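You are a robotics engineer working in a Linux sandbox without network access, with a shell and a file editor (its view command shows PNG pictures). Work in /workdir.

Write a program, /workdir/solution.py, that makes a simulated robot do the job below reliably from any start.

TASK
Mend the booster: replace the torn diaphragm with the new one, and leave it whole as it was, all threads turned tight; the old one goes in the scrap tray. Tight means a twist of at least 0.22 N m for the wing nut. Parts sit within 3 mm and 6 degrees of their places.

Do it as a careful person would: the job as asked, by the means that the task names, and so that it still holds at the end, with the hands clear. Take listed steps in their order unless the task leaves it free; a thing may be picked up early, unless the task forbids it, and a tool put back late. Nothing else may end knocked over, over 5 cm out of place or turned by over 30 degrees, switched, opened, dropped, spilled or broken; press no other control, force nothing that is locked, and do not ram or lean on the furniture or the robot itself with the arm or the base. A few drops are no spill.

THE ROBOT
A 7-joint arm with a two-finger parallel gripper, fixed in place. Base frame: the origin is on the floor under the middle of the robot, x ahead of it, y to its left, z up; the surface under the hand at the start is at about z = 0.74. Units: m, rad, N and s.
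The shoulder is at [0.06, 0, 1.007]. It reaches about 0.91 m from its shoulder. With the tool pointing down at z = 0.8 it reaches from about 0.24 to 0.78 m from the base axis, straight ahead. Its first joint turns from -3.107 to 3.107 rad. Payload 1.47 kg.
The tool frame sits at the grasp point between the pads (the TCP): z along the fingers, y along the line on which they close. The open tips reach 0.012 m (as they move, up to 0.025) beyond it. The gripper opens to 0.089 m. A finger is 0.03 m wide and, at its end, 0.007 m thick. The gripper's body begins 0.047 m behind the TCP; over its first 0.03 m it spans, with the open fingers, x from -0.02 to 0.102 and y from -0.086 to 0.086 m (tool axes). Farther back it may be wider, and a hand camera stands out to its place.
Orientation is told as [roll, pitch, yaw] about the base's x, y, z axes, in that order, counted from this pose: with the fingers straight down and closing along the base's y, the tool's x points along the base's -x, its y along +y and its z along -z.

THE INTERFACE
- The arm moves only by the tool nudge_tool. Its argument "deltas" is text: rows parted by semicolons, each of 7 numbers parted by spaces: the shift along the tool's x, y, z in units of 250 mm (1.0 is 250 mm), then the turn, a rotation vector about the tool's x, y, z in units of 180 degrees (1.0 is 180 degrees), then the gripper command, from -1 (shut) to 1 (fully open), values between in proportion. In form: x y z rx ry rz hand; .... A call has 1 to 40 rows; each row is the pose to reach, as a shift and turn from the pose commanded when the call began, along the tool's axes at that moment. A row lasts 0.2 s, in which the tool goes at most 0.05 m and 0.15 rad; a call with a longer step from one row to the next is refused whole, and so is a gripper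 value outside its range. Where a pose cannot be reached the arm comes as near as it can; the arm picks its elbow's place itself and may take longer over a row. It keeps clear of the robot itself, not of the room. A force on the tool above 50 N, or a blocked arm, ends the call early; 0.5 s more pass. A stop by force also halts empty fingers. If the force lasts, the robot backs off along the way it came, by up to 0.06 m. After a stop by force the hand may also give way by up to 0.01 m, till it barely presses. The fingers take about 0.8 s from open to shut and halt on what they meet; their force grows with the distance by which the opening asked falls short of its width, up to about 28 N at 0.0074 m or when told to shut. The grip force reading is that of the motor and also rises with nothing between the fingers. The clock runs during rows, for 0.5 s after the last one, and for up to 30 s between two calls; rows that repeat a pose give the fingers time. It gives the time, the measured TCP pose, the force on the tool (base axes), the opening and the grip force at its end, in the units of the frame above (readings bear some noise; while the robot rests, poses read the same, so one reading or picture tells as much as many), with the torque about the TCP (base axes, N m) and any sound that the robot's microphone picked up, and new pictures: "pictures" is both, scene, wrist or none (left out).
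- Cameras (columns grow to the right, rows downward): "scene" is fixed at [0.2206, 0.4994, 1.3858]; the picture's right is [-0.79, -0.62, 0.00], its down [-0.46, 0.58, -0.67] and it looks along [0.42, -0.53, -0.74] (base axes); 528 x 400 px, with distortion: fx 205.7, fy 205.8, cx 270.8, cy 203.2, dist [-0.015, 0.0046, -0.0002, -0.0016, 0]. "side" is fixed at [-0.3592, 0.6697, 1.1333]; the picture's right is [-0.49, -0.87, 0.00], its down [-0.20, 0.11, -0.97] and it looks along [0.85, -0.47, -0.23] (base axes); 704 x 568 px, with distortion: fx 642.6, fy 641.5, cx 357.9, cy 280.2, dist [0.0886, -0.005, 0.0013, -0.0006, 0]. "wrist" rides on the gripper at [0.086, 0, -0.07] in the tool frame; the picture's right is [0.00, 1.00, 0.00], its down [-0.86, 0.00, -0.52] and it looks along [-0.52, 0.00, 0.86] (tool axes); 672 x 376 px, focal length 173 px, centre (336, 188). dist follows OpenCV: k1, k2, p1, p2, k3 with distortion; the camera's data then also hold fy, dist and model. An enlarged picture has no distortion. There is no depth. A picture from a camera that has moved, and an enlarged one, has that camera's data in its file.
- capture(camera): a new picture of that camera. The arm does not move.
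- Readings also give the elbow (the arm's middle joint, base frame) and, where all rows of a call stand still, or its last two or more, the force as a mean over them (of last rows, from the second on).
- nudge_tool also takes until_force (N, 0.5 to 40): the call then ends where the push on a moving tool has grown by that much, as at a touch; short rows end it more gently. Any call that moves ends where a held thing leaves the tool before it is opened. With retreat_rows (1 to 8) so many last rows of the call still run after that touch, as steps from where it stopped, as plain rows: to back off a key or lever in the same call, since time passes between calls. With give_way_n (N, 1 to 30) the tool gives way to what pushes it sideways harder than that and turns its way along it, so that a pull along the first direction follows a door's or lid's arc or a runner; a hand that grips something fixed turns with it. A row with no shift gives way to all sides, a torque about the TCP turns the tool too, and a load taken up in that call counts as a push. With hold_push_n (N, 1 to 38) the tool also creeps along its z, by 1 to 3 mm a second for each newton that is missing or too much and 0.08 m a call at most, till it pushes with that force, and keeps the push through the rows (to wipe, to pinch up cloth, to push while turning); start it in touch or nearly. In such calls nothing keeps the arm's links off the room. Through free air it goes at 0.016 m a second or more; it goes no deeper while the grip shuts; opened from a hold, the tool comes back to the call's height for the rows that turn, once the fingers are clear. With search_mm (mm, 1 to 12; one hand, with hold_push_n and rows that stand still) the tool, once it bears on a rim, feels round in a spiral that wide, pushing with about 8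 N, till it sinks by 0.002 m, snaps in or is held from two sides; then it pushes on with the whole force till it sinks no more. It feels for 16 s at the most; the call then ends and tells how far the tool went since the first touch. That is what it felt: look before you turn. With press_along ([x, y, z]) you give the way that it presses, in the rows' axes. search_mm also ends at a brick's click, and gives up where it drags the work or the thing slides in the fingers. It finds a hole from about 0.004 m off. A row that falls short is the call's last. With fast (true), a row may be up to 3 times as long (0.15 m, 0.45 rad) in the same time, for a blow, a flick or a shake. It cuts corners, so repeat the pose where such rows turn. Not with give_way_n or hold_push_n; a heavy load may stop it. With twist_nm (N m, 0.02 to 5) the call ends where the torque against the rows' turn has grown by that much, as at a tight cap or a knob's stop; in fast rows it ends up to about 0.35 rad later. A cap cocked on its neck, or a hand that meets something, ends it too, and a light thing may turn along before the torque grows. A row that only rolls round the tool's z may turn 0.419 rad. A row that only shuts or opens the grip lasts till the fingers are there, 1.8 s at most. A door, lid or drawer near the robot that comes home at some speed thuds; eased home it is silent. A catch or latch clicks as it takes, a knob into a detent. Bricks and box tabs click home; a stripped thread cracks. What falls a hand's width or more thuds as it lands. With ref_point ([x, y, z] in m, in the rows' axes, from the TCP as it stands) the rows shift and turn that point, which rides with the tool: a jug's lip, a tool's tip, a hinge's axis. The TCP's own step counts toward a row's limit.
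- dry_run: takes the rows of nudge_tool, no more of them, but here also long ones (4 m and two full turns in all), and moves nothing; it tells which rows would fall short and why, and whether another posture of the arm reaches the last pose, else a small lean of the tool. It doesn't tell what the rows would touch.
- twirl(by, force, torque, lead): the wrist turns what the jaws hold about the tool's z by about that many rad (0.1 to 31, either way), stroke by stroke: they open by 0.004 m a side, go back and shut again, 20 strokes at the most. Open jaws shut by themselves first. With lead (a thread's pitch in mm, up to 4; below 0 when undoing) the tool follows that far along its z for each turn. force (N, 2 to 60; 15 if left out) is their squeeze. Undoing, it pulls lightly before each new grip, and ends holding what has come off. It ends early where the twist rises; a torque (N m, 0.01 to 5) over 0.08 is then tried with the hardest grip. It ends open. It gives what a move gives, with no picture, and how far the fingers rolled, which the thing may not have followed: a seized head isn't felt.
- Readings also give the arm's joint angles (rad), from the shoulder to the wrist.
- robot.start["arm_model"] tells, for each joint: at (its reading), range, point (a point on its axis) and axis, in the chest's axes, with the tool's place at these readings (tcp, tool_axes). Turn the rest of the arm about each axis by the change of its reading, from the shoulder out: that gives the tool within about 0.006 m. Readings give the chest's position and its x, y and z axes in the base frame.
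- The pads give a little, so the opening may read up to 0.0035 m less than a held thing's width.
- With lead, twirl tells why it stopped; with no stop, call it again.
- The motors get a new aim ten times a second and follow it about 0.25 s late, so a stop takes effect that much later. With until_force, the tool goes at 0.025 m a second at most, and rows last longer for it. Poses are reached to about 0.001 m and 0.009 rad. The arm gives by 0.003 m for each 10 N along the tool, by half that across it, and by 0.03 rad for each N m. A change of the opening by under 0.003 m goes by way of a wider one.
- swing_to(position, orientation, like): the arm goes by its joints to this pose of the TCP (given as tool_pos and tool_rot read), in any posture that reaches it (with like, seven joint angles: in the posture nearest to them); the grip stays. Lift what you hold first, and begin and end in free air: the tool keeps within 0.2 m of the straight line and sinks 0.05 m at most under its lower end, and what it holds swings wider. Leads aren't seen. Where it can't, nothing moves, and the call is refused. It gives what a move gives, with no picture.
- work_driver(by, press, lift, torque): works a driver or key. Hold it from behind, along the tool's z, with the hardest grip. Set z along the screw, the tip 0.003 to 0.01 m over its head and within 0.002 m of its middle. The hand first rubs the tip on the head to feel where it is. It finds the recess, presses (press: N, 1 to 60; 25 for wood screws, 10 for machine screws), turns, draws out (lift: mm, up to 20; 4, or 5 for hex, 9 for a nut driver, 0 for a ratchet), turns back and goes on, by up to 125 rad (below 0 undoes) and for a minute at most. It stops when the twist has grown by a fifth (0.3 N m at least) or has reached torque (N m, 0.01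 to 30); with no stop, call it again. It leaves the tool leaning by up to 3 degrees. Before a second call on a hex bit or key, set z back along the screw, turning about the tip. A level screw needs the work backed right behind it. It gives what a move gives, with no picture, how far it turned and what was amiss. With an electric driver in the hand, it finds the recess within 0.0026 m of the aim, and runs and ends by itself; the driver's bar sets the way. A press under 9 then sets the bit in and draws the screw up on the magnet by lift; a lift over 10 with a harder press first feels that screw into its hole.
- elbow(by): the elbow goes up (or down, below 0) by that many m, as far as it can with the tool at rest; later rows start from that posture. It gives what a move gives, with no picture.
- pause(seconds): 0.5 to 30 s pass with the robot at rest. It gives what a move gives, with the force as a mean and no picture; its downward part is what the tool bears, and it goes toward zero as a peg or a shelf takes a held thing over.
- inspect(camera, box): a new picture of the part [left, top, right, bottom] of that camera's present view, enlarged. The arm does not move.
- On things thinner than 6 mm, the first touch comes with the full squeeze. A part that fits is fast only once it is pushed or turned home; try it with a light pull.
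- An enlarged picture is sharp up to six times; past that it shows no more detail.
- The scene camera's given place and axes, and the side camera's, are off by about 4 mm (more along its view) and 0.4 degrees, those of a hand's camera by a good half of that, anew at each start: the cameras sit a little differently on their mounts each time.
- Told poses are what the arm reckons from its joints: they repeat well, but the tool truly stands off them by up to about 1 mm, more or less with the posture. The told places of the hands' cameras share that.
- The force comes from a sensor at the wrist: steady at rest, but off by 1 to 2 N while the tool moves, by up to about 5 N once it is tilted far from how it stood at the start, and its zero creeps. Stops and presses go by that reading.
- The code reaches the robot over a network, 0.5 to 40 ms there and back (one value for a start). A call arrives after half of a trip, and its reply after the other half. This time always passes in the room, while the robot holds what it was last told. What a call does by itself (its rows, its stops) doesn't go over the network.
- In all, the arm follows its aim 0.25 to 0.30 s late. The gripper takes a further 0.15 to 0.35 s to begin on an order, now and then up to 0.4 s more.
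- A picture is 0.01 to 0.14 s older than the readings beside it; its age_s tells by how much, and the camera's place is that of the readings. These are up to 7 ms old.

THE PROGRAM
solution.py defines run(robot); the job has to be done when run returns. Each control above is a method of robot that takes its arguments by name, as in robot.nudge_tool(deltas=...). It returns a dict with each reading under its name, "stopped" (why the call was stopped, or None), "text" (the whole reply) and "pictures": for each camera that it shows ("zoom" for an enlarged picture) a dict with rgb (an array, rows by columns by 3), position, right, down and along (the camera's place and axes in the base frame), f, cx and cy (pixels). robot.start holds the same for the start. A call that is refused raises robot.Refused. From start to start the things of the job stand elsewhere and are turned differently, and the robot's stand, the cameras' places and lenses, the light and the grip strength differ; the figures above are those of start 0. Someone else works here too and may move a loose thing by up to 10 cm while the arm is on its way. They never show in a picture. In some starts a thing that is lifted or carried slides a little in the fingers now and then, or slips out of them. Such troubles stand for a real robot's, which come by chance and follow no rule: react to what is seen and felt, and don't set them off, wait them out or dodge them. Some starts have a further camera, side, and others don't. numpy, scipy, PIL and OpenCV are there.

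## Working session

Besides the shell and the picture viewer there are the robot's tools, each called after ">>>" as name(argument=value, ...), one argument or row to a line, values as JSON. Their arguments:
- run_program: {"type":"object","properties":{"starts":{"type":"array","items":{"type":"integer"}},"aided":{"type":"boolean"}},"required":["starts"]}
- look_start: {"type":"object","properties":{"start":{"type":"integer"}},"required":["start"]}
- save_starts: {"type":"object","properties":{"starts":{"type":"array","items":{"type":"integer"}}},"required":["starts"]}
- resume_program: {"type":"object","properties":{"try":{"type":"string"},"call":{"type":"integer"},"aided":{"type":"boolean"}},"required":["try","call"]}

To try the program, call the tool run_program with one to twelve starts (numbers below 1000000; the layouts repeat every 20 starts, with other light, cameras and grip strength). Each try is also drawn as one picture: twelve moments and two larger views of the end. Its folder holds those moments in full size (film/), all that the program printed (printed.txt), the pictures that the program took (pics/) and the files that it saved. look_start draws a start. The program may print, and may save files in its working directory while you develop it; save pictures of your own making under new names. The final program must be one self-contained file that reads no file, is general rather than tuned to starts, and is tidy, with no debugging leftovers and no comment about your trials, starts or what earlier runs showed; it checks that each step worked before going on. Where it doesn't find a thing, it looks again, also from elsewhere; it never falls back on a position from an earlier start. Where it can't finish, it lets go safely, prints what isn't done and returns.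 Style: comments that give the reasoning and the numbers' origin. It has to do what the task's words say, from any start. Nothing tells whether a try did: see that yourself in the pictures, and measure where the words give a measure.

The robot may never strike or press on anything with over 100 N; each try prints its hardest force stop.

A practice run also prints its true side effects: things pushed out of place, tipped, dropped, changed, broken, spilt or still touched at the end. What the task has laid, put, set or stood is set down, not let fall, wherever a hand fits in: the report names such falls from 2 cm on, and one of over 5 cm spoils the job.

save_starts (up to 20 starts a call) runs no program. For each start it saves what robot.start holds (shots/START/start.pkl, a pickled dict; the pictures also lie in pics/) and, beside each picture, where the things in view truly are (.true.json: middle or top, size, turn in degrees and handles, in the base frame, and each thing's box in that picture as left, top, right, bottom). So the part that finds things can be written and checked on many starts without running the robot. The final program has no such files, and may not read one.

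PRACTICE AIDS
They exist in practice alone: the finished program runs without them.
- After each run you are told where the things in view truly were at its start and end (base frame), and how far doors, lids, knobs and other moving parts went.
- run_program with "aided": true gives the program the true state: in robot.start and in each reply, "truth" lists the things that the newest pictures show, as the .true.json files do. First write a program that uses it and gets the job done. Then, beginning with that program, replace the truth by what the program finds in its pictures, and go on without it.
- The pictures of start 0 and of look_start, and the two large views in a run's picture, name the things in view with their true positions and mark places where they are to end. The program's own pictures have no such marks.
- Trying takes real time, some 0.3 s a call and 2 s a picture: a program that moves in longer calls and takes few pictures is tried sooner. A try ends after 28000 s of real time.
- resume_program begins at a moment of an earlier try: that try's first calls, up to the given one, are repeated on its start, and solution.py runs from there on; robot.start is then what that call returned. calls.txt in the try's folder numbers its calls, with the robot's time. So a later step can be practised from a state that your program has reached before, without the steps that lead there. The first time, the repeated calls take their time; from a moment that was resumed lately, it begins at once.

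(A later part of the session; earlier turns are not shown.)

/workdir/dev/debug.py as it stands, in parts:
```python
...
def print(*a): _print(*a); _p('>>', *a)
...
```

```bash
cd /workdir; mkdir -p dev/src_v2 && cp src/*.py dev/src_v2/; grep -v "turn_nut\|holds_to\|mean_twist" runs/022_start27/log.txt | sed -n '/== step 11/,/== step 12/p' | cut -c1-230; grep -h elbow runs/022_start25/log.txt | head -40 | cut -c1-120
```

```text
 601.3 c316 == step 11
 601.3 c316 screw_on first wing nut
 601.3 c316   find first wing nut
 605.0 c318       locate v62 NUT (-58.7 -99.2 0.0 y-0.6 t0.0) q0.61 moved [0.05 0.03 0.   0.   0.   0.52]
 605.0 c318   pick_up first wing nut
 605.0 c318     best_grasp first wing nut ->  [ 0.    0.   27.46  0.    0.    0.  ] w34 True
 609.5 c321     settle (-58.7 -99.2 54.3 y-0.6 t0.0) ->  (-58.1 -99.4 54.2 y-0.6 t0.2) F[-0.5 -0.3  0.4] Tz-0.01 w34.3 j7 -1.24 el -0.01
 609.5 c322       locate v63 NUT (-55.5 -102.8 0.0 y-0.5 t0.0) q0.11 moved [ 3.27 -3.51  0.    0.    0.    0.12]
 609.5 c322 >> Could not screw on the first wing nut: the first wing nut is no longer where it was
 609.5 c322 let_go 
 612.9 c324 screw_on first wing nut
 612.9 c324   find first wing nut
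 615.8 c327       locate v64 NUT (-64.8 -108.8 0.0 y-8.6 t0.0) q0.10 moved [-5.97 -9.66  0.    0.    0.   -8.01]
 615.8 c328         locate v65 NUT (-61.4 -75.1 0.0 y17.2 t0.0) q0.13 moved [ 15.17  18.92   0.     0.     0.   -27.92]
 615.8 c328         locate v65 NUT (-55.3 -76.7 21.3 y-56.3 t180.0) q0.15 moved [ 18.34  13.51   0.     0.     0.   -72.85]
 615.8 c328         locate v65 NUT (-63.7 -68.9 7.9 y17.1 t92.0) q0.11 moved [10.35 17.56  0.    0.    0.   44.04]
 615.8 c328         locate v65 NUT (-50.8 -108.9 7.9 y161.1 t92.0) q0.10 moved [   6.37   -5.1     0.     -0.     -0.   -136.02]
 615.8 c328         locate v65 NUT (-67.2 -76.4 11.3 y53.7 t116.0) q0.14 moved [11.4  13.97  0.    0.    0.   98.64]
 615.8 c328         locate v65 NUT (-65.0 -70.0 5.8 y36.3 t160.1) q0.36 moved [ -6.63   6.56 -14.24  10.64 -16.98  26.51]
 615.8 c328     recognise first wing nut (-58.7 -99.2 0.0 y45.1 t0.0)   ->  (-65.0 -70.0 5.8 y36.3 t160.1) q0.00
 615.8 c329       locate v66 NUT (270.4 77.4 0.0 y29.9 t0.0) q0.52 moved [-0.51  1.62  0.    0.    0.   14.93]
 630.5 c332         locate v67 NUT (276.9 61.4 0.0 y11.1 t0.0) q0.32 moved [ -2.38 -17.13   0.     0.     0.   -18.81]
 630.5 c332         locate v67 NUT (275.1 64.5 21.3 y-26.6 t180.0) q0.37 moved [ -2.38 -13.54   0.     0.     0.   -35.43]
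 630.5 c332         locate v67 NUT (275.1 65.5 7.9 y-110.9 t92.0) q0.24 moved [ -5.76  -2.72   0.     0.     0.   -68.87]
 630.5 c332         locate v67 NUT (273.2 98.4 7.9 y-68.1 t92.0) q0.26 moved [ 2.45 14.98  0.    0.    0.   10.  ]
 630.5 c332         locate v67 NUT (271.3 97.6 11.3 y57.1 t116.0) q0.28 moved [ 14.59   9.7    0.     0.     0.   117.15]
 630.5 c332         locate v67 NUT (275.3 64.6 20.9 y80.8 t178.5) q0.37 moved [-0.29 -0.27 -0.38 -1.03  1.1  -0.09]
 630.5 c332     recognise first wing nut (270.4 77.4 0.0 y29.9 t0.0)   ->  (275.1 64.5 21.3 y-26.6 t180.0) q0.00
 639.3 c334         locate v68 NUT (332.6 121.3 0.0 y-6.3 t0.0) q0.22 moved [ -4.48  13.12   0.     0.     0.   -29.65]
 639.3 c334         locate v68 NUT (328.9 119.1 21.3 y-90.0 t180.0) q0.22 moved [-8.75 12.57  0.    0.    0.    4.04]
 639.3 c334         locate v68 NUT (346.8 123.9 7.9 y-153.4 t92.0) q0.31 moved [  12.35   20.1     0.     -0.     -0.   -104.78]
 639.3 c334         locate v68 NUT (350.1 119.0 7.9 y-64.9 t92.0) q0.21 moved [ 0.69  0.49  0.    0.    0.   19.69]
 639.3 c334         locate v68 NUT (349.3 117.6 11.3 y-49.7 t116.0) q0.20 moved [ 1.46  0.6   0.    0.    0.   16.88]
 639.3 c334         locate v68 NUT (339.0 126.5 -5.7 y-148.7 t82.4) q0.45 moved [ -4.89  -7.65 -11.59  -8.81   9.98  -4.07]
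 648.5 c336         locate v69 NUT (336.3 124.4 -14.5 y-135.9 t68.5) q0.20 moved [  1.72  -3.09  -5.51 -16.27  14.67  -0.68]
 648.5 c336     recognise first wing nut (341.9 111.1 0.0 y23.4 t0.0)   ->  (338.5 126.5 -6.1 y-149.3 t82.7) q0.26
 652.9 c338         locate v70 NUT (332.3 123.7 0.0 y-21.5 t0.0) q0.20 moved [-18.12  14.93   0.     0.     0.   -43.9 ]
 652.9 c338         locate v70 NUT (335.2 122.0 21.3 y-44.1 t180.0) q0.16 moved [-16.06  12.28   0.     0.     0.   -25.7 ]
 652.9 c338         locate v70 NUT (364.4 120.3 7.9 y-115.3 t92.0) q0.14 moved [  5.9    9.25   0.     0.     0.   -65.72]
 652.9 c338         locate v70 NUT (342.4 121.8 7.9 y112.0 t92.0) q0.15 moved [   0.58   12.52    0.     -0.     -0.   -162.4 ]
 652.9 c338         locate v70 NUT (344.5 133.2 11.3 y33.7 t116.0) q0.14 moved [ -1.56  10.91   0.     0.     0.   101.33]
 652.9 c338         locate v70 NUT (335.4 136.9 7.1 y-37.8 t33.1) q0.39 moved [ -1.99  13.43   7.12 -25.61 -21.21 -15.82]
 652.9 c338     recognise first wing nut (354.7 116.8 0.0 y22.4 t0.0)   ->  (335.4 136.9 7.1 y-37.8 t33.1) q0.00
 652.9 c338       locate v66 NUT (45.8 -46.3 21.3 y-63.4 t180.0) q0.51 moved [-0.4   0.07  0.    0.    0.    2.79]
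 652.9 c338       locate v66 NUT (18.3 65.0 7.9 y65.0 t92.0) q0.54 moved [ -0.08   2.22   0.     0.     0.   -13.02]
 652.9 c338       locate v66 NUT (415.5 67.0 11.3 y93.5 t116.0) q0.61 moved [ -2.99   1.18   0.     0.     0.   -11.52]
 652.9 c338       locate v66 NUT (415.7 93.7 11.3 y90.1 t116.0) q0.60 moved [-3.39  3.97  0.    0.    0.    0.06]
 652.9 c338       locate v66 NUT (305.5 -29.5 11.3 y141.3 t116.0) q0.59 moved [-1.96 -0.08  0.    0.    0.    6.31]
 652.9 c338       locate v66 NUT (415.5 90.4 11.3 y92.3 t116.0) q0.65 moved [-3.2  -3.92  0.    0.    0.    2.3 ]
 680.5 c341         locate v71 NUT (423.8 90.8 0.0 y-177.3 t0.0) q0.03 moved [ 0.03 -0.02  0.    0.    0.    0.36]
 680.5 c341         locate v71 NUT (423.8 90.7 21.3 y136.8 t180.0) q0.03 moved [-0.04  0.04  0.    0.    0.    0.2 ]
 680.5 c341         locate v71 NUT (413.1 90.2 7.9 y110.8 t92.0) q0.02 moved [0.06 0.06 0.   0.   0.   0.5 ]
 680.5 c341         locate v71 NUT (413.3 90.3 7.9 y74.1 t92.0) q0.02 moved [-0.12  0.11  0.    0.    0.   -0.25]
 680.5 c341         locate v71 NUT (415.6 90.4 11.3 y92.2 t116.0) q0.02 moved [-0.08  0.07  0.    0.    0.   -0.11]
 680.5 c341         locate v71 NUT (423.8 90.7 21.3 y103.8 t179.7) q0.03 moved [-0.1   0.1   0.02  0.2   0.24 -0.08]
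 680.5 c341     recognise first wing nut (423.8 90.8 0.0 y-177.7 t0.0)   ->  (423.8 90.7 21.3 y103.8 t179.7) q0.00
 690.3 c343         !! ['stops so far: 1, the hardest at 50 N', 'stopped in row 2: the force on the tool passed its limit at 50 N (the readings are from after the stop); the commanded pose is now the measured one']
 690.3 c343 >> Could not screw on the first wing nut: the hand met something on its way
 690.3 c343 let_go 
 691.8 c344     !! ['stops so far: 1, the hardest at 50 N']
 691.8 c344 screw_on first wing nut
 691.8 c344   find first wing nut
 696.6 c345       !! ['stops so far: 1, the hardest at 50 N']
 698.0 c346       !! ['stops so far: 1, the hardest at 50 N']
 699.0 c347       !! ['stops so far: 1, the hardest at 50 N']
 699.0 c348       locate v72 NUT (-55.2 -107.2 0.0 y-0.4 t0.0) q0.10 moved [ 3.54 -7.95  0.    0.    0.    0.15]
 699.0 c349         locate v73 NUT (-60.6 -75.5 0.0 y-21.0 t0.0) q0.13 moved [ 15.5   18.07   0.     0.     0.   -66.08]
 699.0 c349         locate v73 NUT (-56.2 -76.6 21.3 y-56.3 t180.0) q0.13 moved [ 17.8   14.27   0.     0.     0.   -72.99]
 699.0 c349         locate v73 NUT (-60.7 -69.0 7.9 y27.9 t92.0) q0.12 moved [13.92 14.11  0.    0.    0.   54.78]
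 699.0 c349         locate v73 NUT (-50.8 -112.9 7.9 y163.1 t92.0) q0.08 moved [   3.25   -7.61    0.     -0.     -0.   -133.98]
 699.0 c349         locate v73 NUT (-71.0 -75.9 11.3 y47.8 t116.0) q0.13 moved [ 8.23 16.93  0.    0.    0.   92.73]
 699.0 c349         locate v73 NUT (-63.5 -68.3 -8.2 y-0.5 t11.7) q0.21 moved [-5.29  5.64 -8.21  7.94 -8.73 20.4 ]
 699.0 c349     recognise first wing nut (-58.7 -99.2 0.0 y45.1 t0.0)   ->  (-63.5 -68.3 -8.2 y-0.5 t11.7) q0.00
 699.0 c350       locate v74 NUT (267.4 78.3 0.0 y30.3 t0.0) q0.56 moved [ 2.    1.91  0.    0.    0.   15.28]
 713.0 c351         !! ['stops so far: 1, the hardest at 50 N']
 714.4 c352         !! ['stops so far: 1, the hardest at 50 N']
 714.4 c353         locate v75 NUT (264.7 61.5 0.0 y8.5 t0.0) q0.30 moved [-10.73 -13.19   0.     0.     0.   -21.82]
 714.4 c353         locate v75 NUT (268.0 62.3 21.3 y63.4 t180.0) q0.32 moved [ -7.58 -14.18   0.     0.     0.   -45.84]
 714.4 c353         locate v75 NUT (255.8 69.1 7.9 y-161.7 t92.0) q0.21 moved [  -9.35    7.04    0.     -0.     -0.   -119.95]
 714.4 c353         locate v75 NUT (277.7 72.9 7.9 y121.5 t92.0) q0.20 moved [  16.17   -6.42    0.     -0.     -0.   -160.78]
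 714.4 c353         locate v75 NUT (290.1 67.9 11.3 y176.0 t116.0) q0.26 moved [  19.06  -13.58    0.     -0.     -0.   -124.24]
 714.4 c353         locate v75 NUT (281.8 64.6 25.2 y147.7 t169.6) q0.41 moved [ 12.67   2.12   4.26 -10.28   1.51  16.28]
 722.9 c354         !! ['stops so far: 1, the hardest at 50 N']
 722.9 c355         locate v76 NUT (281.7 75.4 16.6 y-172.2 t154.1) q0.34 moved [  2.18   6.31  -5.74 -16.    -4.62   1.27]
 722.9 c355     recognise first wing nut (267.4 78.3 0.0 y30.3 t0.0)   ->  (282.0 64.7 25.6 y157.2 t169.7) q0.31
 727.3 c356         !! ['stops so far: 1, the hardest at 50 N']
 727.3 c357         locate v77 NUT (344.0 125.2 0.0 y-22.8 t0.0) q0.16 moved [-12.85  11.22   0.     0.     0.   -47.14]
 727.3 c357         locate v77 NUT (356.9 127.7 21.3 y0.0 t180.0) q0.17 moved [ -0.11   8.21   0.     0.     0.   -56.75]
 727.3 c357         locate v77 NUT (357.9 125.0 7.9 y-171.5 t92.0) q0.15 moved [   5.63   14.09    0.     -0.     -0.   -123.85]
 727.3 c357         locate v77 NUT (338.4 123.2 7.9 y103.8 t92.0) q0.13 moved [  -8.21   13.09    0.     -0.     -0.   -172.5 ]
 727.3 c357         locate v77 NUT (351.4 127.2 11.3 y158.6 t116.0) q0.17 moved [   0.71   15.82    0.     -0.     -0.   -135.75]
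 727.3 c357         locate v77 NUT (356.8 127.7 21.3 y-12.7 t179.2) q0.17 moved [ 0.18  0.01 -0.01  0.13 -0.75  0.2 ]
 727.3 c357     recognise first wing nut (360.3 120.3 0.0 y24.3 t0.0)   ->  (356.8 127.7 21.3 y-12.7 t179.2) q0.00
 727.3 c357       locate v74 NUT (-135.3 -90.5 21.3 y-116.6 t180.0) q0.56 moved [0.84 1.57 0.   0.   0.   3.69]
 727.3 c357       locate v74 NUT (18.0 64.9 7.9 y63.1 t92.0) q0.55 moved [ -2.11   1.44   0.     0.     0.   -14.86]
 727.3 c357       locate v74 NUT (68.4 52.5 7.9 y23.3 t92.0) q0.55 moved [-0.74  1.54  0.    0.    0.   -3.71]
 727.3 c357       locate v74 NUT (-120.7 -76.7 7.9 y-77.1 t92.0) q0.50 moved [-2.37  0.46  0.    0.    0.    0.9 ]
 727.3 c357       locate v74 NUT (418.6 66.8 11.3 y105.4 t116.0) q0.63 moved [-6.09  0.42  0.    0.    0.    0.42]
 727.3 c357       locate v74 NUT (415.2 94.3 11.3 y87.0 t116.0) q0.59 moved [-2.95  1.1   0.    0.    0.   -3.05]
 727.3 c357       locate v74 NUT (215.6 24.8 11.3 y55.3 t116.0) q0.54 moved [ 0.57 -0.85  0.    0.    0.   -4.74]
 752.8 c358         !! ['stops so far: 1, the hardest at 50 N']
 753.8 c359         !! ['stops so far: 1, the hardest at 50 N']
 753.8 c360         locate v78 NUT (426.6 68.9 0.0 y-164.7 t0.0) q0.02 moved [ 0.03  0.12  0.    0.    0.   -0.14]
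 753.8 c360         locate v78 NUT (426.4 69.0 21.3 y123.7 t180.0) q0.02 moved [ 0.2  -0.07  0.    0.    0.    0.15]
 753.8 c360         locate v78 NUT (416.2 66.2 7.9 y123.1 t92.0) q0.02 moved [ 0.11 -0.03  0.    0.    0.   -0.36]
 753.8 c360         locate v78 NUT (416.2 66.2 7.9 y87.4 t92.0) q0.02 moved [ 0.1  -0.02  0.    0.    0.   -0.06]
 753.8 c360         locate v78 NUT (418.7 66.8 11.3 y105.1 t116.0) q0.02 moved [-0.13  0.09  0.    0.    0.   -0.35]
 753.8 c360         locate v78 NUT (426.3 68.8 21.3 y-49.8 t179.5) q0.02 moved [ 0.02 -0.02 -0.03 -0.45  0.29  0.19]
 753.8 c360     recognise first wing nut (426.6 69.0 0.0 y-164.6 t0.0)   ->  (426.3 68.8 21.3 y-49.8 t179.5) q0.00
 762.2 c361         !! ['stops so far: 2, the hardest at 51 N', 'stopped in row 13: the force on the tool passed its limit at 51 N (the readings are from after the stop); the commanded pose is now the measured one']
 762.2 c361 >> Could not screw on the first wing nut: the hand met something on its way
 762.2 c361 let_go 
 763.2 c362     !! ['stops so far: 2, the hardest at 51 N']
 763.2 c362 screw_on first wing nut
 763.2 c362   find first wing nut
 768.0 c363       !! ['stops so far: 2, the hardest at 51 N']
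 769.3 c364       !! ['stops so far: 2, the hardest at 51 N']
 769.3 c365       locate v79 NUT (-64.3 -109.8 0.0 y-9.2 t0.0) q0.11 moved [ -5.53 -10.61   0.     0.     0.    -8.61]
 769.3 c366         locate v80 NUT (-59.0 -72.2 0.0 y4.4 t0.0) q0.15 moved [ 18.94  19.29   0.     0.     0.   -40.7 ]
 769.3 c366         locate v80 NUT (-55.1 -77.7 21.3 y-45.0 t180.0) q0.13 moved [ 17.78  12.71   0.     0.     0.   -75.44]
 769.3 c366         locate v80 NUT (-57.6 -69.1 7.9 y18.4 t92.0) q0.11 moved [14.64 13.01  0.    0.    0.   45.27]
 769.3 c366         locate v80 NUT (-50.9 -113.2 7.9 y162.9 t92.0) q0.09 moved [   3.03   -7.81    0.     -0.     -0.   -134.23]
 769.3 c366         locate v80 NUT (-54.9 -76.4 11.3 y52.8 t116.0) q0.13 moved [19.95  5.18  0.    0.    0.   97.72]
 769.3 c366         locate v80 NUT (-46.4 -62.8 8.0 y15.4 t10.8) q0.21 moved [ 13.26   8.39   8.03   3.53 -10.27  10.97]
 769.3 c366     recognise first wing nut (-58.7 -99.2 0.0 y45.1 t0.0)   ->  (-46.4 -62.8 8.0 y15.4 t10.8) q0.00
 769.3 c367       locate v81 NUT (272.3 78.5 0.0 y30.3 t0.0) q0.57 moved [ 1.53  2.23  0.    0.    0.   15.32]
 782.2 c368         !! ['stops so far: 2, the hardest at 51 N']
 783.6 c369         !! ['stops so far: 2, the hardest at 51 N']
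 783.6 c370         locate v82 NUT (269.6 62.7 0.0 y1.6 t0.0) q0.27 moved [-10.32 -12.34   0.     0.     0.   -28.74]
 783.6 c370         locate v82 NUT (276.9 62.2 21.3 y-26.6 t180.0) q0.35 moved [ -4.24 -16.49   0.     0.     0.   -46.41]
 783.6 c370         locate v82 NUT (276.5 56.3 7.9 y-139.2 t92.0) q0.26 moved [ -6.17 -10.85   0.    -0.    -0.   -97.49]
 783.6 c370         locate v82 NUT (268.1 70.8 7.9 y-14.1 t92.0) q0.33 moved [-12.22 -14.13   0.     0.     0.    63.58]
 783.6 c370         locate v82 NUT (276.8 74.3 11.3 y-138.7 t116.0) q0.23 moved [  0.23   2.19   0.     0.     0.   -78.98]
 783.6 c370         locate v82 NUT (277.0 62.4 21.6 y-142.2 t178.3) q0.36 moved [ 0.26 -0.36  0.27 -1.51 -0.77 -0.9 ]
 783.6 c370     recognise first wing nut (272.3 78.5 0.0 y30.3 t0.0)   ->  (277.0 62.4 21.6 y-142.2 t178.3) q0.00
 792.0 c371         !! ['stops so far: 2, the hardest at 51 N']
 792.0 c372         locate v83 NUT (347.6 129.3 0.0 y-9.3 t0.0) q0.17 moved [-12.55  15.67   0.     0.     0.   -34.11]
 792.0 c372         locate v83 NUT (356.4 126.8 21.3 y-26.6 t180.0) q0.15 moved [ -5.61   9.73   0.     0.     0.   -64.28]
 792.0 c372         locate v83 NUT (389.7 124.1 7.9 y-15.7 t92.0) q0.18 moved [ 14.43 -12.18   0.     0.     0.    31.54]
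 792.0 c372         locate v83 NUT (389.6 130.5 7.9 y-59.7 t92.0) q0.18 moved [16.3  -5.06  0.    0.    0.   23.48]
 792.0 c372         locate v83 NUT (391.4 128.3 11.3 y-41.7 t116.0) q0.16 moved [19.15 -6.84  0.    0.    0.   23.47]
 792.0 c372         locate v83 NUT (389.1 131.0 7.6 y-64.5 t88.8) q0.23 moved [-0.38  1.25  0.4   6.22  3.29  1.49]
 792.0 c372     recognise first wing nut (365.6 120.3 0.0 y24.8 t0.0)   ->  (389.1 131.0 7.6 y-64.5 t88.8) q0.00
 792.0 c372       locate v81 NUT (183.5 -40.9 7.9 y-155.0 t92.0) q0.51 moved [0.55 0.41 0.   0.   0.   6.96]
 792.0 c372       locate v81 NUT (15.3 62.6 7.9 y68.7 t92.0) q0.51 moved [ 0.21  1.38  0.    0.    0.   -9.33]
 792.0 c372       locate v81 NUT (-30.4 7.5 7.9 y85.0 t92.0) q0.51 moved [-2.96 -2.43  0.    0.    0.    6.98]
 792.0 c372       locate v81 NUT (414.1 67.6 11.3 y101.9 t116.0) q0.59 moved [-4.61 -0.26  0.    0.    0.   -3.11]
 792.0 c372       locate v81 NUT (305.4 -28.7 11.3 y140.2 t116.0) q0.54 moved [-0.57  1.41  0.    0.    0.    5.21]
 817.3 c373         !! ['stops so far: 2, the hardest at 51 N']
 818.3 c374         !! ['stops so far: 2, the hardest at 51 N']
 818.3 c375         locate v84 NUT (422.2 69.2 0.0 y-169.0 t0.0) q0.02 moved [ 0.05  0.03  0.    0.    0.   -0.88]
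 818.3 c375         locate v84 NUT (422.0 69.2 21.3 y128.7 t180.0) q0.02 moved [ 0.23  0.02  0.    0.    0.   -0.35]
 818.3 c375         locate v84 NUT (412.0 66.8 7.9 y120.9 t92.0) q0.02 moved [-0.05  0.16  0.    0.    0.    1.02]
 818.3 c375         locate v84 NUT (411.7 67.2 7.9 y84.2 t92.0) q0.02 moved [ 0.11 -0.17  0.    0.    0.    0.29]
 818.3 c375         locate v84 NUT (414.0 67.8 11.3 y100.3 t116.0) q0.02 moved [ 0.11  0.01  0.    0.    0.   -1.59]
 818.3 c375         locate v84 NUT (412.0 66.5 8.0 y121.8 t92.5) q0.02 moved [ 0.08  0.14  0.06 -0.44 -0.46  0.45]
 818.3 c375     recognise first wing nut (422.3 69.3 0.0 y-168.1 t0.0)   ->  (412.0 66.5 8.0 y121.8 t92.5) q0.00
 826.8 c376         !! ['stops so far: 2, the hardest at 51 N']
 827.8 c377         !! ['stops so far: 2, the hardest at 51 N']
 827.8 c378         locate v85 NUT (301.8 -21.1 0.0 y-97.9 t0.0) q0.33 moved [ 4.78 -7.59  0.    0.    0.   31.88]
 827.8 c378         locate v85 NUT (321.8 -11.3 21.3 y116.6 t180.0) q0.22 moved [-15.58   1.44   0.     0.     0.     2.89]
 827.8 c378         locate v85 NUT (304.6 -30.6 7.9 y159.0 t92.0) q0.20 moved [-0.31  0.45  0.    0.    0.    0.77]
 827.8 c378         locate v85 NUT (303.1 -39.4 7.9 y-168.0 t92.0) q0.32 moved [14.31 -4.9   0.    0.    0.   69.83]
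 827.8 c378         locate v85 NUT (296.5 -10.7 11.3 y88.8 t116.0) q0.30 moved [ -5.03 -11.86   0.     0.     0.   -51.41]
 827.8 c378         locate v85 NUT (301.6 -17.4 9.5 y175.9 t138.6) q0.39 moved [-13.15  12.91  -2.65  41.26 -39.07  34.09]
 827.8 c378     recognise first wing nut (310.7 -22.3 0.0 y-129.8 t0.0)   ->  (303.1 -39.4 7.9 y-168.0 t92.0) q0.00
 837.9 c379         !! ['stops so far: 2, the hardest at 51 N']
 839.3 c380         !! ['stops so far: 2, the hardest at 51 N']
 839.3 c381         locate v86 NUT (2.5 61.7 0.0 y-159.9 t0.0) q0.25 moved [19.94  8.88  0.    0.    0.   59.39]
 839.3 c381         locate v86 NUT (16.8 61.3 21.3 y14.0 t180.0) q0.27 moved [ 8.64  0.05  0.    0.    0.   60.05]
 839.3 c381         locate v86 NUT (28.4 67.7 7.9 y17.7 t92.0) q0.40 moved [ -2.93  -4.     0.     0.     0.   -51.  ]
 839.3 c381         locate v86 NUT (21.0 65.7 7.9 y-57.1 t92.0) q0.27 moved [  8.12   4.62   0.     0.     0.   -89.72]
 839.3 c381         locate v86 NUT (17.2 61.7 11.3 y49.2 t116.0) q0.20 moved [ 0.27 -0.23  0.    0.    0.   -1.43]
 839.3 c381         locate v86 NUT (28.4 67.7 7.8 y18.4 t91.5) q0.40 moved [-0.11 -0.13  0.03 -0.77  0.51 -0.03]
 839.3 c381     recognise first wing nut (23.5 55.9 0.0 y140.7 t0.0)   ->  (28.4 67.7 7.8 y18.4 t91.5) q0.00
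 848.8 c382       !! ['stops so far: 2, the hardest at 51 N']
 848.8 c383       locate v87 NUT (-135.9 -90.2 0.0 y4.0 t0.0) q0.64 moved [-0.27 -0.63  0.    0.    0.    4.03]
 848.8 c383       locate v87 NUT (337.4 139.2 0.0 y40.1 t0.0) q0.66 moved [-1.48  1.27  0.    0.    0.   25.14]
 848.8 c383       locate v87 NUT (332.5 137.0 0.0 y39.8 t0.0) q0.64 moved [ 4.4   0.15  0.    0.    0.   24.78]
 855.9 c384         !! ['stops so far: 2, the hardest at 51 N']
 857.3 c385         !! ['stops so far: 2, the hardest at 51 N']
 857.3 c386         locate v88 NUT (341.1 156.0 0.0 y31.8 t0.0) q0.25 moved [13.59 10.43  0.    0.    0.   -8.37]
 857.3 c386         locate v88 NUT (317.3 145.3 21.3 y-108.4 t180.0) q0.24 moved [-11.47  17.57   0.     0.     0.   -18.36]
 857.3 c386         locate v88 NUT (336.1 149.0 7.9 y-151.2 t92.0) q0.33 moved [  10.45   17.59    0.     -0.     -0.   -119.37]
 857.3 c386         locate v88 NUT (336.0 150.7 7.9 y-130.7 t92.0) q0.25 moved [  1.45  19.12   0.     0.     0.   -62.84]
 857.3 c386         locate v88 NUT (313.9 148.6 11.3 y12.6 t116.0) q0.18 moved [-15.75  14.94   0.     0.     0.    62.49]
 857.3 c386         locate v88 NUT (336.7 150.1 8.5 y-144.3 t82.0) q0.43 moved [ -2.2    0.21   2.69 -10.47  10.33  -3.33]
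 865.6 c387         !! ['stops so far: 2, the hardest at 51 N']
 865.6 c388         locate v89 NUT (335.3 152.6 4.1 y-121.7 t68.8) q0.26 moved [ -2.7   -4.18  -2.17 -17.92  10.44   9.84]
 865.6 c388     recognise first wing nut (337.4 139.2 0.0 y40.1 t0.0)   ->  (337.3 150.2 8.5 y-141.9 t81.2) q0.25
 871.6 c389         !! ['stops so far: 2, the hardest at 51 N']
 873.0 c390         !! ['stops so far: 2, the hardest at 51 N']
 873.0 c391         locate v90 NUT (-135.0 -90.0 0.0 y3.0 t0.0) q0.63 moved [ 0.93  0.09  0.    0.    0.   -1.05]
 873.0 c391     recognise first wing nut (-135.9 -90.2 0.0 y4.0 t0.0)   ->  (-135.0 -90.0 0.0 y3.0 t0.0) q0.63
 873.0 c391   pick_up first wing nut
 873.0 c391     best_grasp first wing nut ->  [ 0.    0.   27.46  0.    0.    0.  ] w34 True
 875.2 c392       !! ['stops so far: 2, the hardest at 51 N']
 876.2 c393       !! ['stops so far: 2, the hardest at 51 N']
 877.6 c394         !! ['stops so far: 2, the hardest at 51 N']
 878.6 c395         !! ['stops so far: 2, the hardest at 51 N']
 878.6 c395     settle (-135.0 -90.0 54.3 y3.0 t0.0) ->  (-135.5 -90.1 53.7 y2.7 t0.2) F[-0.6  0.   0.3] Tz0.00 w34.8 j7 -1.57 el 0.09
 878.6 c396       locate v91 NUT (-134.4 -89.9 0.0 y2.4 t0.0) q0.74 moved [ 0.6   0.07  0.    0.    0.   -0.59]
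 880.4 c397         !! ['stops so far: 2, the hardest at 51 N']
 880.4 c397     glide 0.7669 -> True (-134.9 -89.5 27.1 y2.7 t0.2) F[-0.4 -0.3  0.2] Tz-0.02 w34.8 j7 -1.65 el 0.10
 882.2 c398         !! ['stops so far: 2, the hardest at 51 N']
 882.2 c398     shut_on first wing nut ->  (-135.0 -89.6 27.1 y2.7 t0.2) F[-0.6 -0.3  0.2] Tz-0.01 w14.7 j7 -1.65 el 0.10
 883.2 c399         !! ['stops so far: 2, the hardest at 51 N']
 883.2 c399     glide 0.7769 -> True (-135.3 -89.9 36.5 y2.9 t0.2) F[-0.5  0.3 -0.3] Tz-0.01 w14.7 j7 -1.62 el 0.10
 883.2 c399   insert first wing nut 158.8000 152.1000
 884.6 c400       !! ['stops so far: 2, the hardest at 51 N']
 887.8 c401       !! ['stops so far: 2, the hardest at 51 N']
 887.8 c402         locate v92 NUT (-36.5 1.0 183.4 y9.4 t0.9) q0.79 moved [-0.38 -0.09  1.54 -0.   -0.81  0.58]
 887.8 c402     check_hold  ->  [  0.17  -0.09 -25.52   0.12  -0.7    0.23] truth [0.338, 0.391, 0.934] y145.0 t1 [0.338, 0.251, 0.751] y-42.0 t0
 889.8 c403         !! ['stops so far: 2, the hardest at 51 N']
 890.8 c404         !! ['stops so far: 2, the hardest at 51 N']
 890.8 c404     settle (-35.9 0.2 192.3 y9.5 t0.7) ->  (-35.7 0.0 192.4 y9.3 t1.0) F[-0.2 -0.3  0.1] Tz-0.01 w14.7 j7 -1.44 el -0.05
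 890.8 c405         locate v93 NUT (-36.2 -0.2 166.9 y9.5 t1.2) q0.79 moved [-0.13  0.    0.07 -0.    0.95  0.01]
 890.8 c405     check_hold  ->  [ -0.03  -0.09 -25.45   0.12   0.25   0.24] truth [0.338, 0.39, 0.917] y145.0 t1 [0.338, 0.251, 0.751] y-42.0 t0
 894.4 c406         !! ['stops so far: 2, the hardest at 51 N']
 894.4 c406     touch_down 0.9237 -> False (-35.3 0.1 178.0 y9.3 t1.0) F[-0.4 -1.6 -0.2] Tz0.01 w14.7 j7 -1.41 el -0.05
 896.2 c407         !! ['stops so far: 2, the hardest at 51 N']
 896.2 c407     touch_down 0.9170 -> True (-35.3 0.0 178.0 y9.3 t1.0) F[-0.6 -0.8  0.6] Tz-0.01 w14.7 j7 -1.41 el -0.05
 901.0 c408     !! ['stops so far: 2, the hardest at 51 N']
 902.1 c409     !! ['stops so far: 2, the hardest at 51 N']
 906.8 c410     !! ['stops so far: 2, the hardest at 51 N']
 909.0 c411       !! ['stops so far: 2, the hardest at 51 N']
 910.1 c412       !! ['stops so far: 2, the hardest at 51 N']
 910.9 c413       !! ['stops so far: 2, the hardest at 51 N']
 916.1 c414     !! ['stops so far: 2, the hardest at 51 N']
 918.2 c415       !! ['stops so far: 2, the hardest at 51 N']
 922.8 c416     !! ['stops so far: 2, the hardest at 51 N']
 925.0 c417       !! ['stops so far: 2, the hardest at 51 N']
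 929.9 c418     !! ['stops so far: 2, the hardest at 51 N']
 932.1 c419       !! ['stops so far: 2, the hardest at 51 N']
 936.3 c420     !! ['stops so far: 2, the hardest at 51 N']
 938.5 c421       !! ['stops so far: 2, the hardest at 51 N']
 943.0 c422     !! ['stops so far: 2, the hardest at 51 N']
 945.1 c423       !! ['stops so far: 2, the hardest at 51 N']
 950.3 c424     !! ['stops so far: 2, the hardest at 51 N']
 952.5 c425       !! ['stops so far: 2, the hardest at 51 N']
 956.8 c426     !! ['stops so far: 2, the hardest at 51 N']
 959.0 c427       !! ['stops so far: 2, the hardest at 51 N']
 964.1 c428     !! ['stops so far: 2, the hardest at 51 N']
 966.3 c429       !! ['stops so far: 2, the hardest at 51 N']
 971.0 c430     !! ['stops so far: 2, the hardest at 51 N']
 973.2 c431       !! ['stops so far: 2, the hardest at 51 N']
 978.2 c432     !! ['stops so far: 2, the hardest at 51 N']
 980.6 c433       !! ['stops so far: 2, the hardest at 51 N']
 982.4 c434     !! ['stops so far: 2, the hardest at 51 N']
 983.4 c435     !! ['stops so far: 2, the hardest at 51 N']
 983.4 c435 == step 12
   4.2 c1       elbow 0.20 -> 0.19 tool moved [ 0.  0. -0.  0. -0. -0.]
  17.0 c5       elbow 0.20 -> 0.05 tool moved [ 0.07 -0.21  0.2   2.    0.   -0.  ]
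  25.0 c10      elbow 0.16 -> 0.06 tool moved [-0.04 -0.22  0.2   0.    0.    0.  ]
  30.1 c14      elbow 0.16 -> 0.06 tool moved [-0.  0.  0.  0. -2.  0.]
 351.5 c159     elbow -0.11 -> -0.06 tool moved [ 0.21 -0.21  0.1  -0.   -0.    0.  ]
 397.1 c189     elbow -0.10 -> -0.02 tool moved [0.07 0.21 0.   0.   1.   0.  ]
 517.7 c263     elbow -0.09 -> -0.03 tool moved [-0.35  0.07  0.3   1.    0.    0.  ]
```

View /workdir/runs/022_start27/film.png

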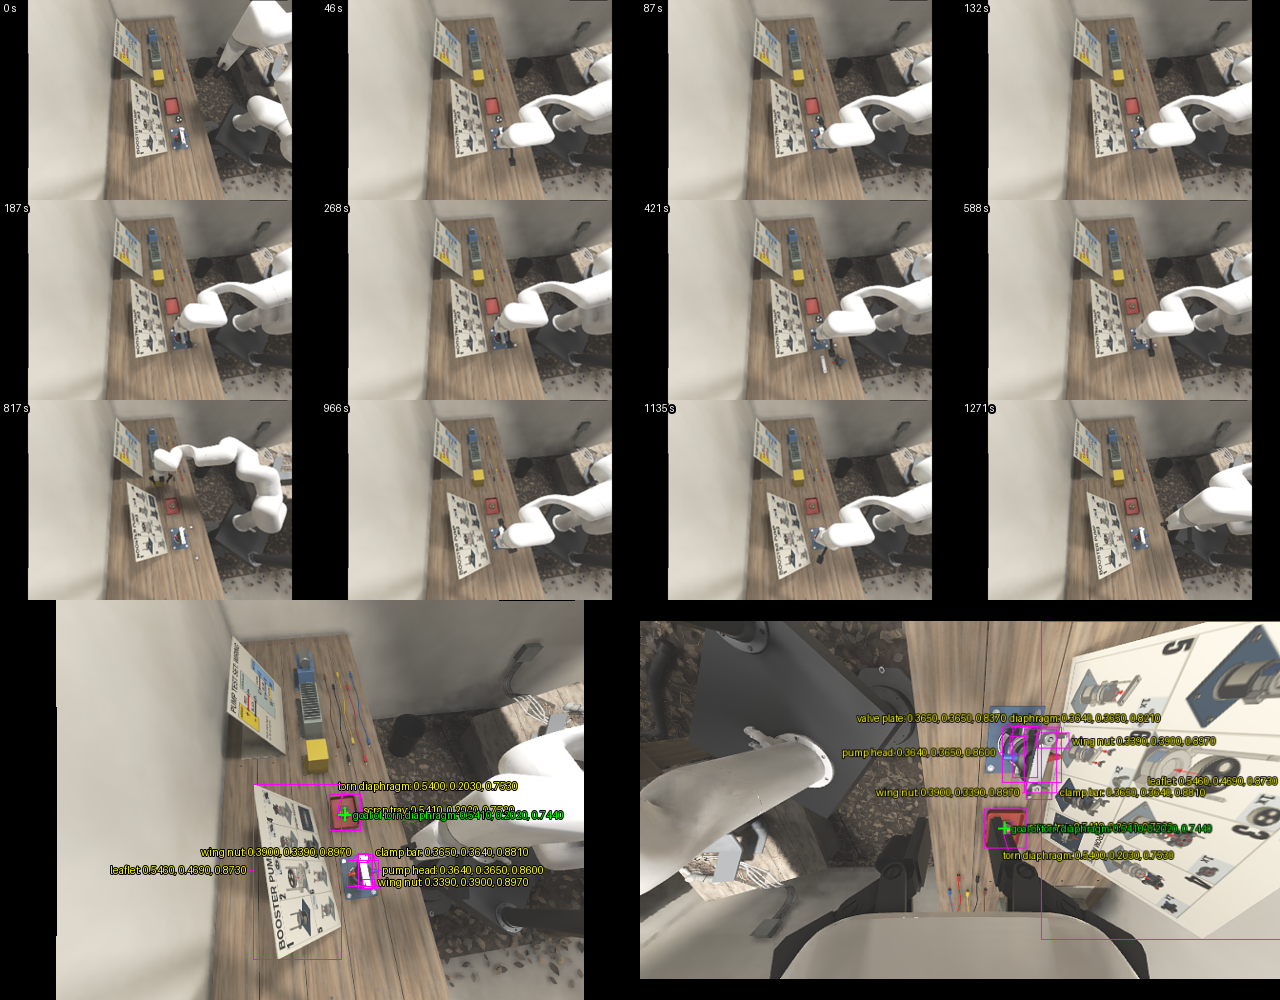

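```bash
cd /workdir; ls shots/7/pics shots/2/pics; python3 - <<'EOF'
import cv2,glob,numpy as np
fs=[f for s in (0,2,5,13) for f in glob.glob(f'shots/{s}/pics/*side.png')][:2]+[glob.glob(f'shots/{s}/pics/*scene.png')[0] for s in (2,13)]
ims=[cv2.resize(cv2.imread(f),(700,540)) for f in fs]
while len(ims)<4: ims.append(ims[0]*0)
cv2.imwrite('v/a.png',np.vstack([np.hstack(ims[:2]),np.hstack(ims[2:4])])); print(fs)
ims=[cv2.imread(f) for f in sorted(glob.glob('runs/022_start*/bench.png'))]
cv2.imwrite('v/b.png',cv2.resize(np.vstack([np.hstack([np.pad(i,((2,2),(2,2),(0,0)),constant_values=180) for i in ims[k:k+4]]) for k in (0,4,8)]),None,fx=2.2,fy=2.2,interpolation=0))
EOF
```

```text
shots/2/pics:
000_scene.json
000_scene.png
000_scene.true.json
000_side.json
000_side.png
000_side.true.json
000_wrist.json
000_wrist.png
000_wrist.true.json

shots/7/pics:
000_scene.json
000_scene.png
000_scene.true.json
000_side.json
000_side.png
000_side.true.json
000_wrist.json
000_wrist.png
000_wrist.true.json
['shots/0/pics/000_side.png', 'shots/2/pics/000_side.png', 'shots/2/pics/000_scene.png', 'shots/13/pics/000_scene.png']
```

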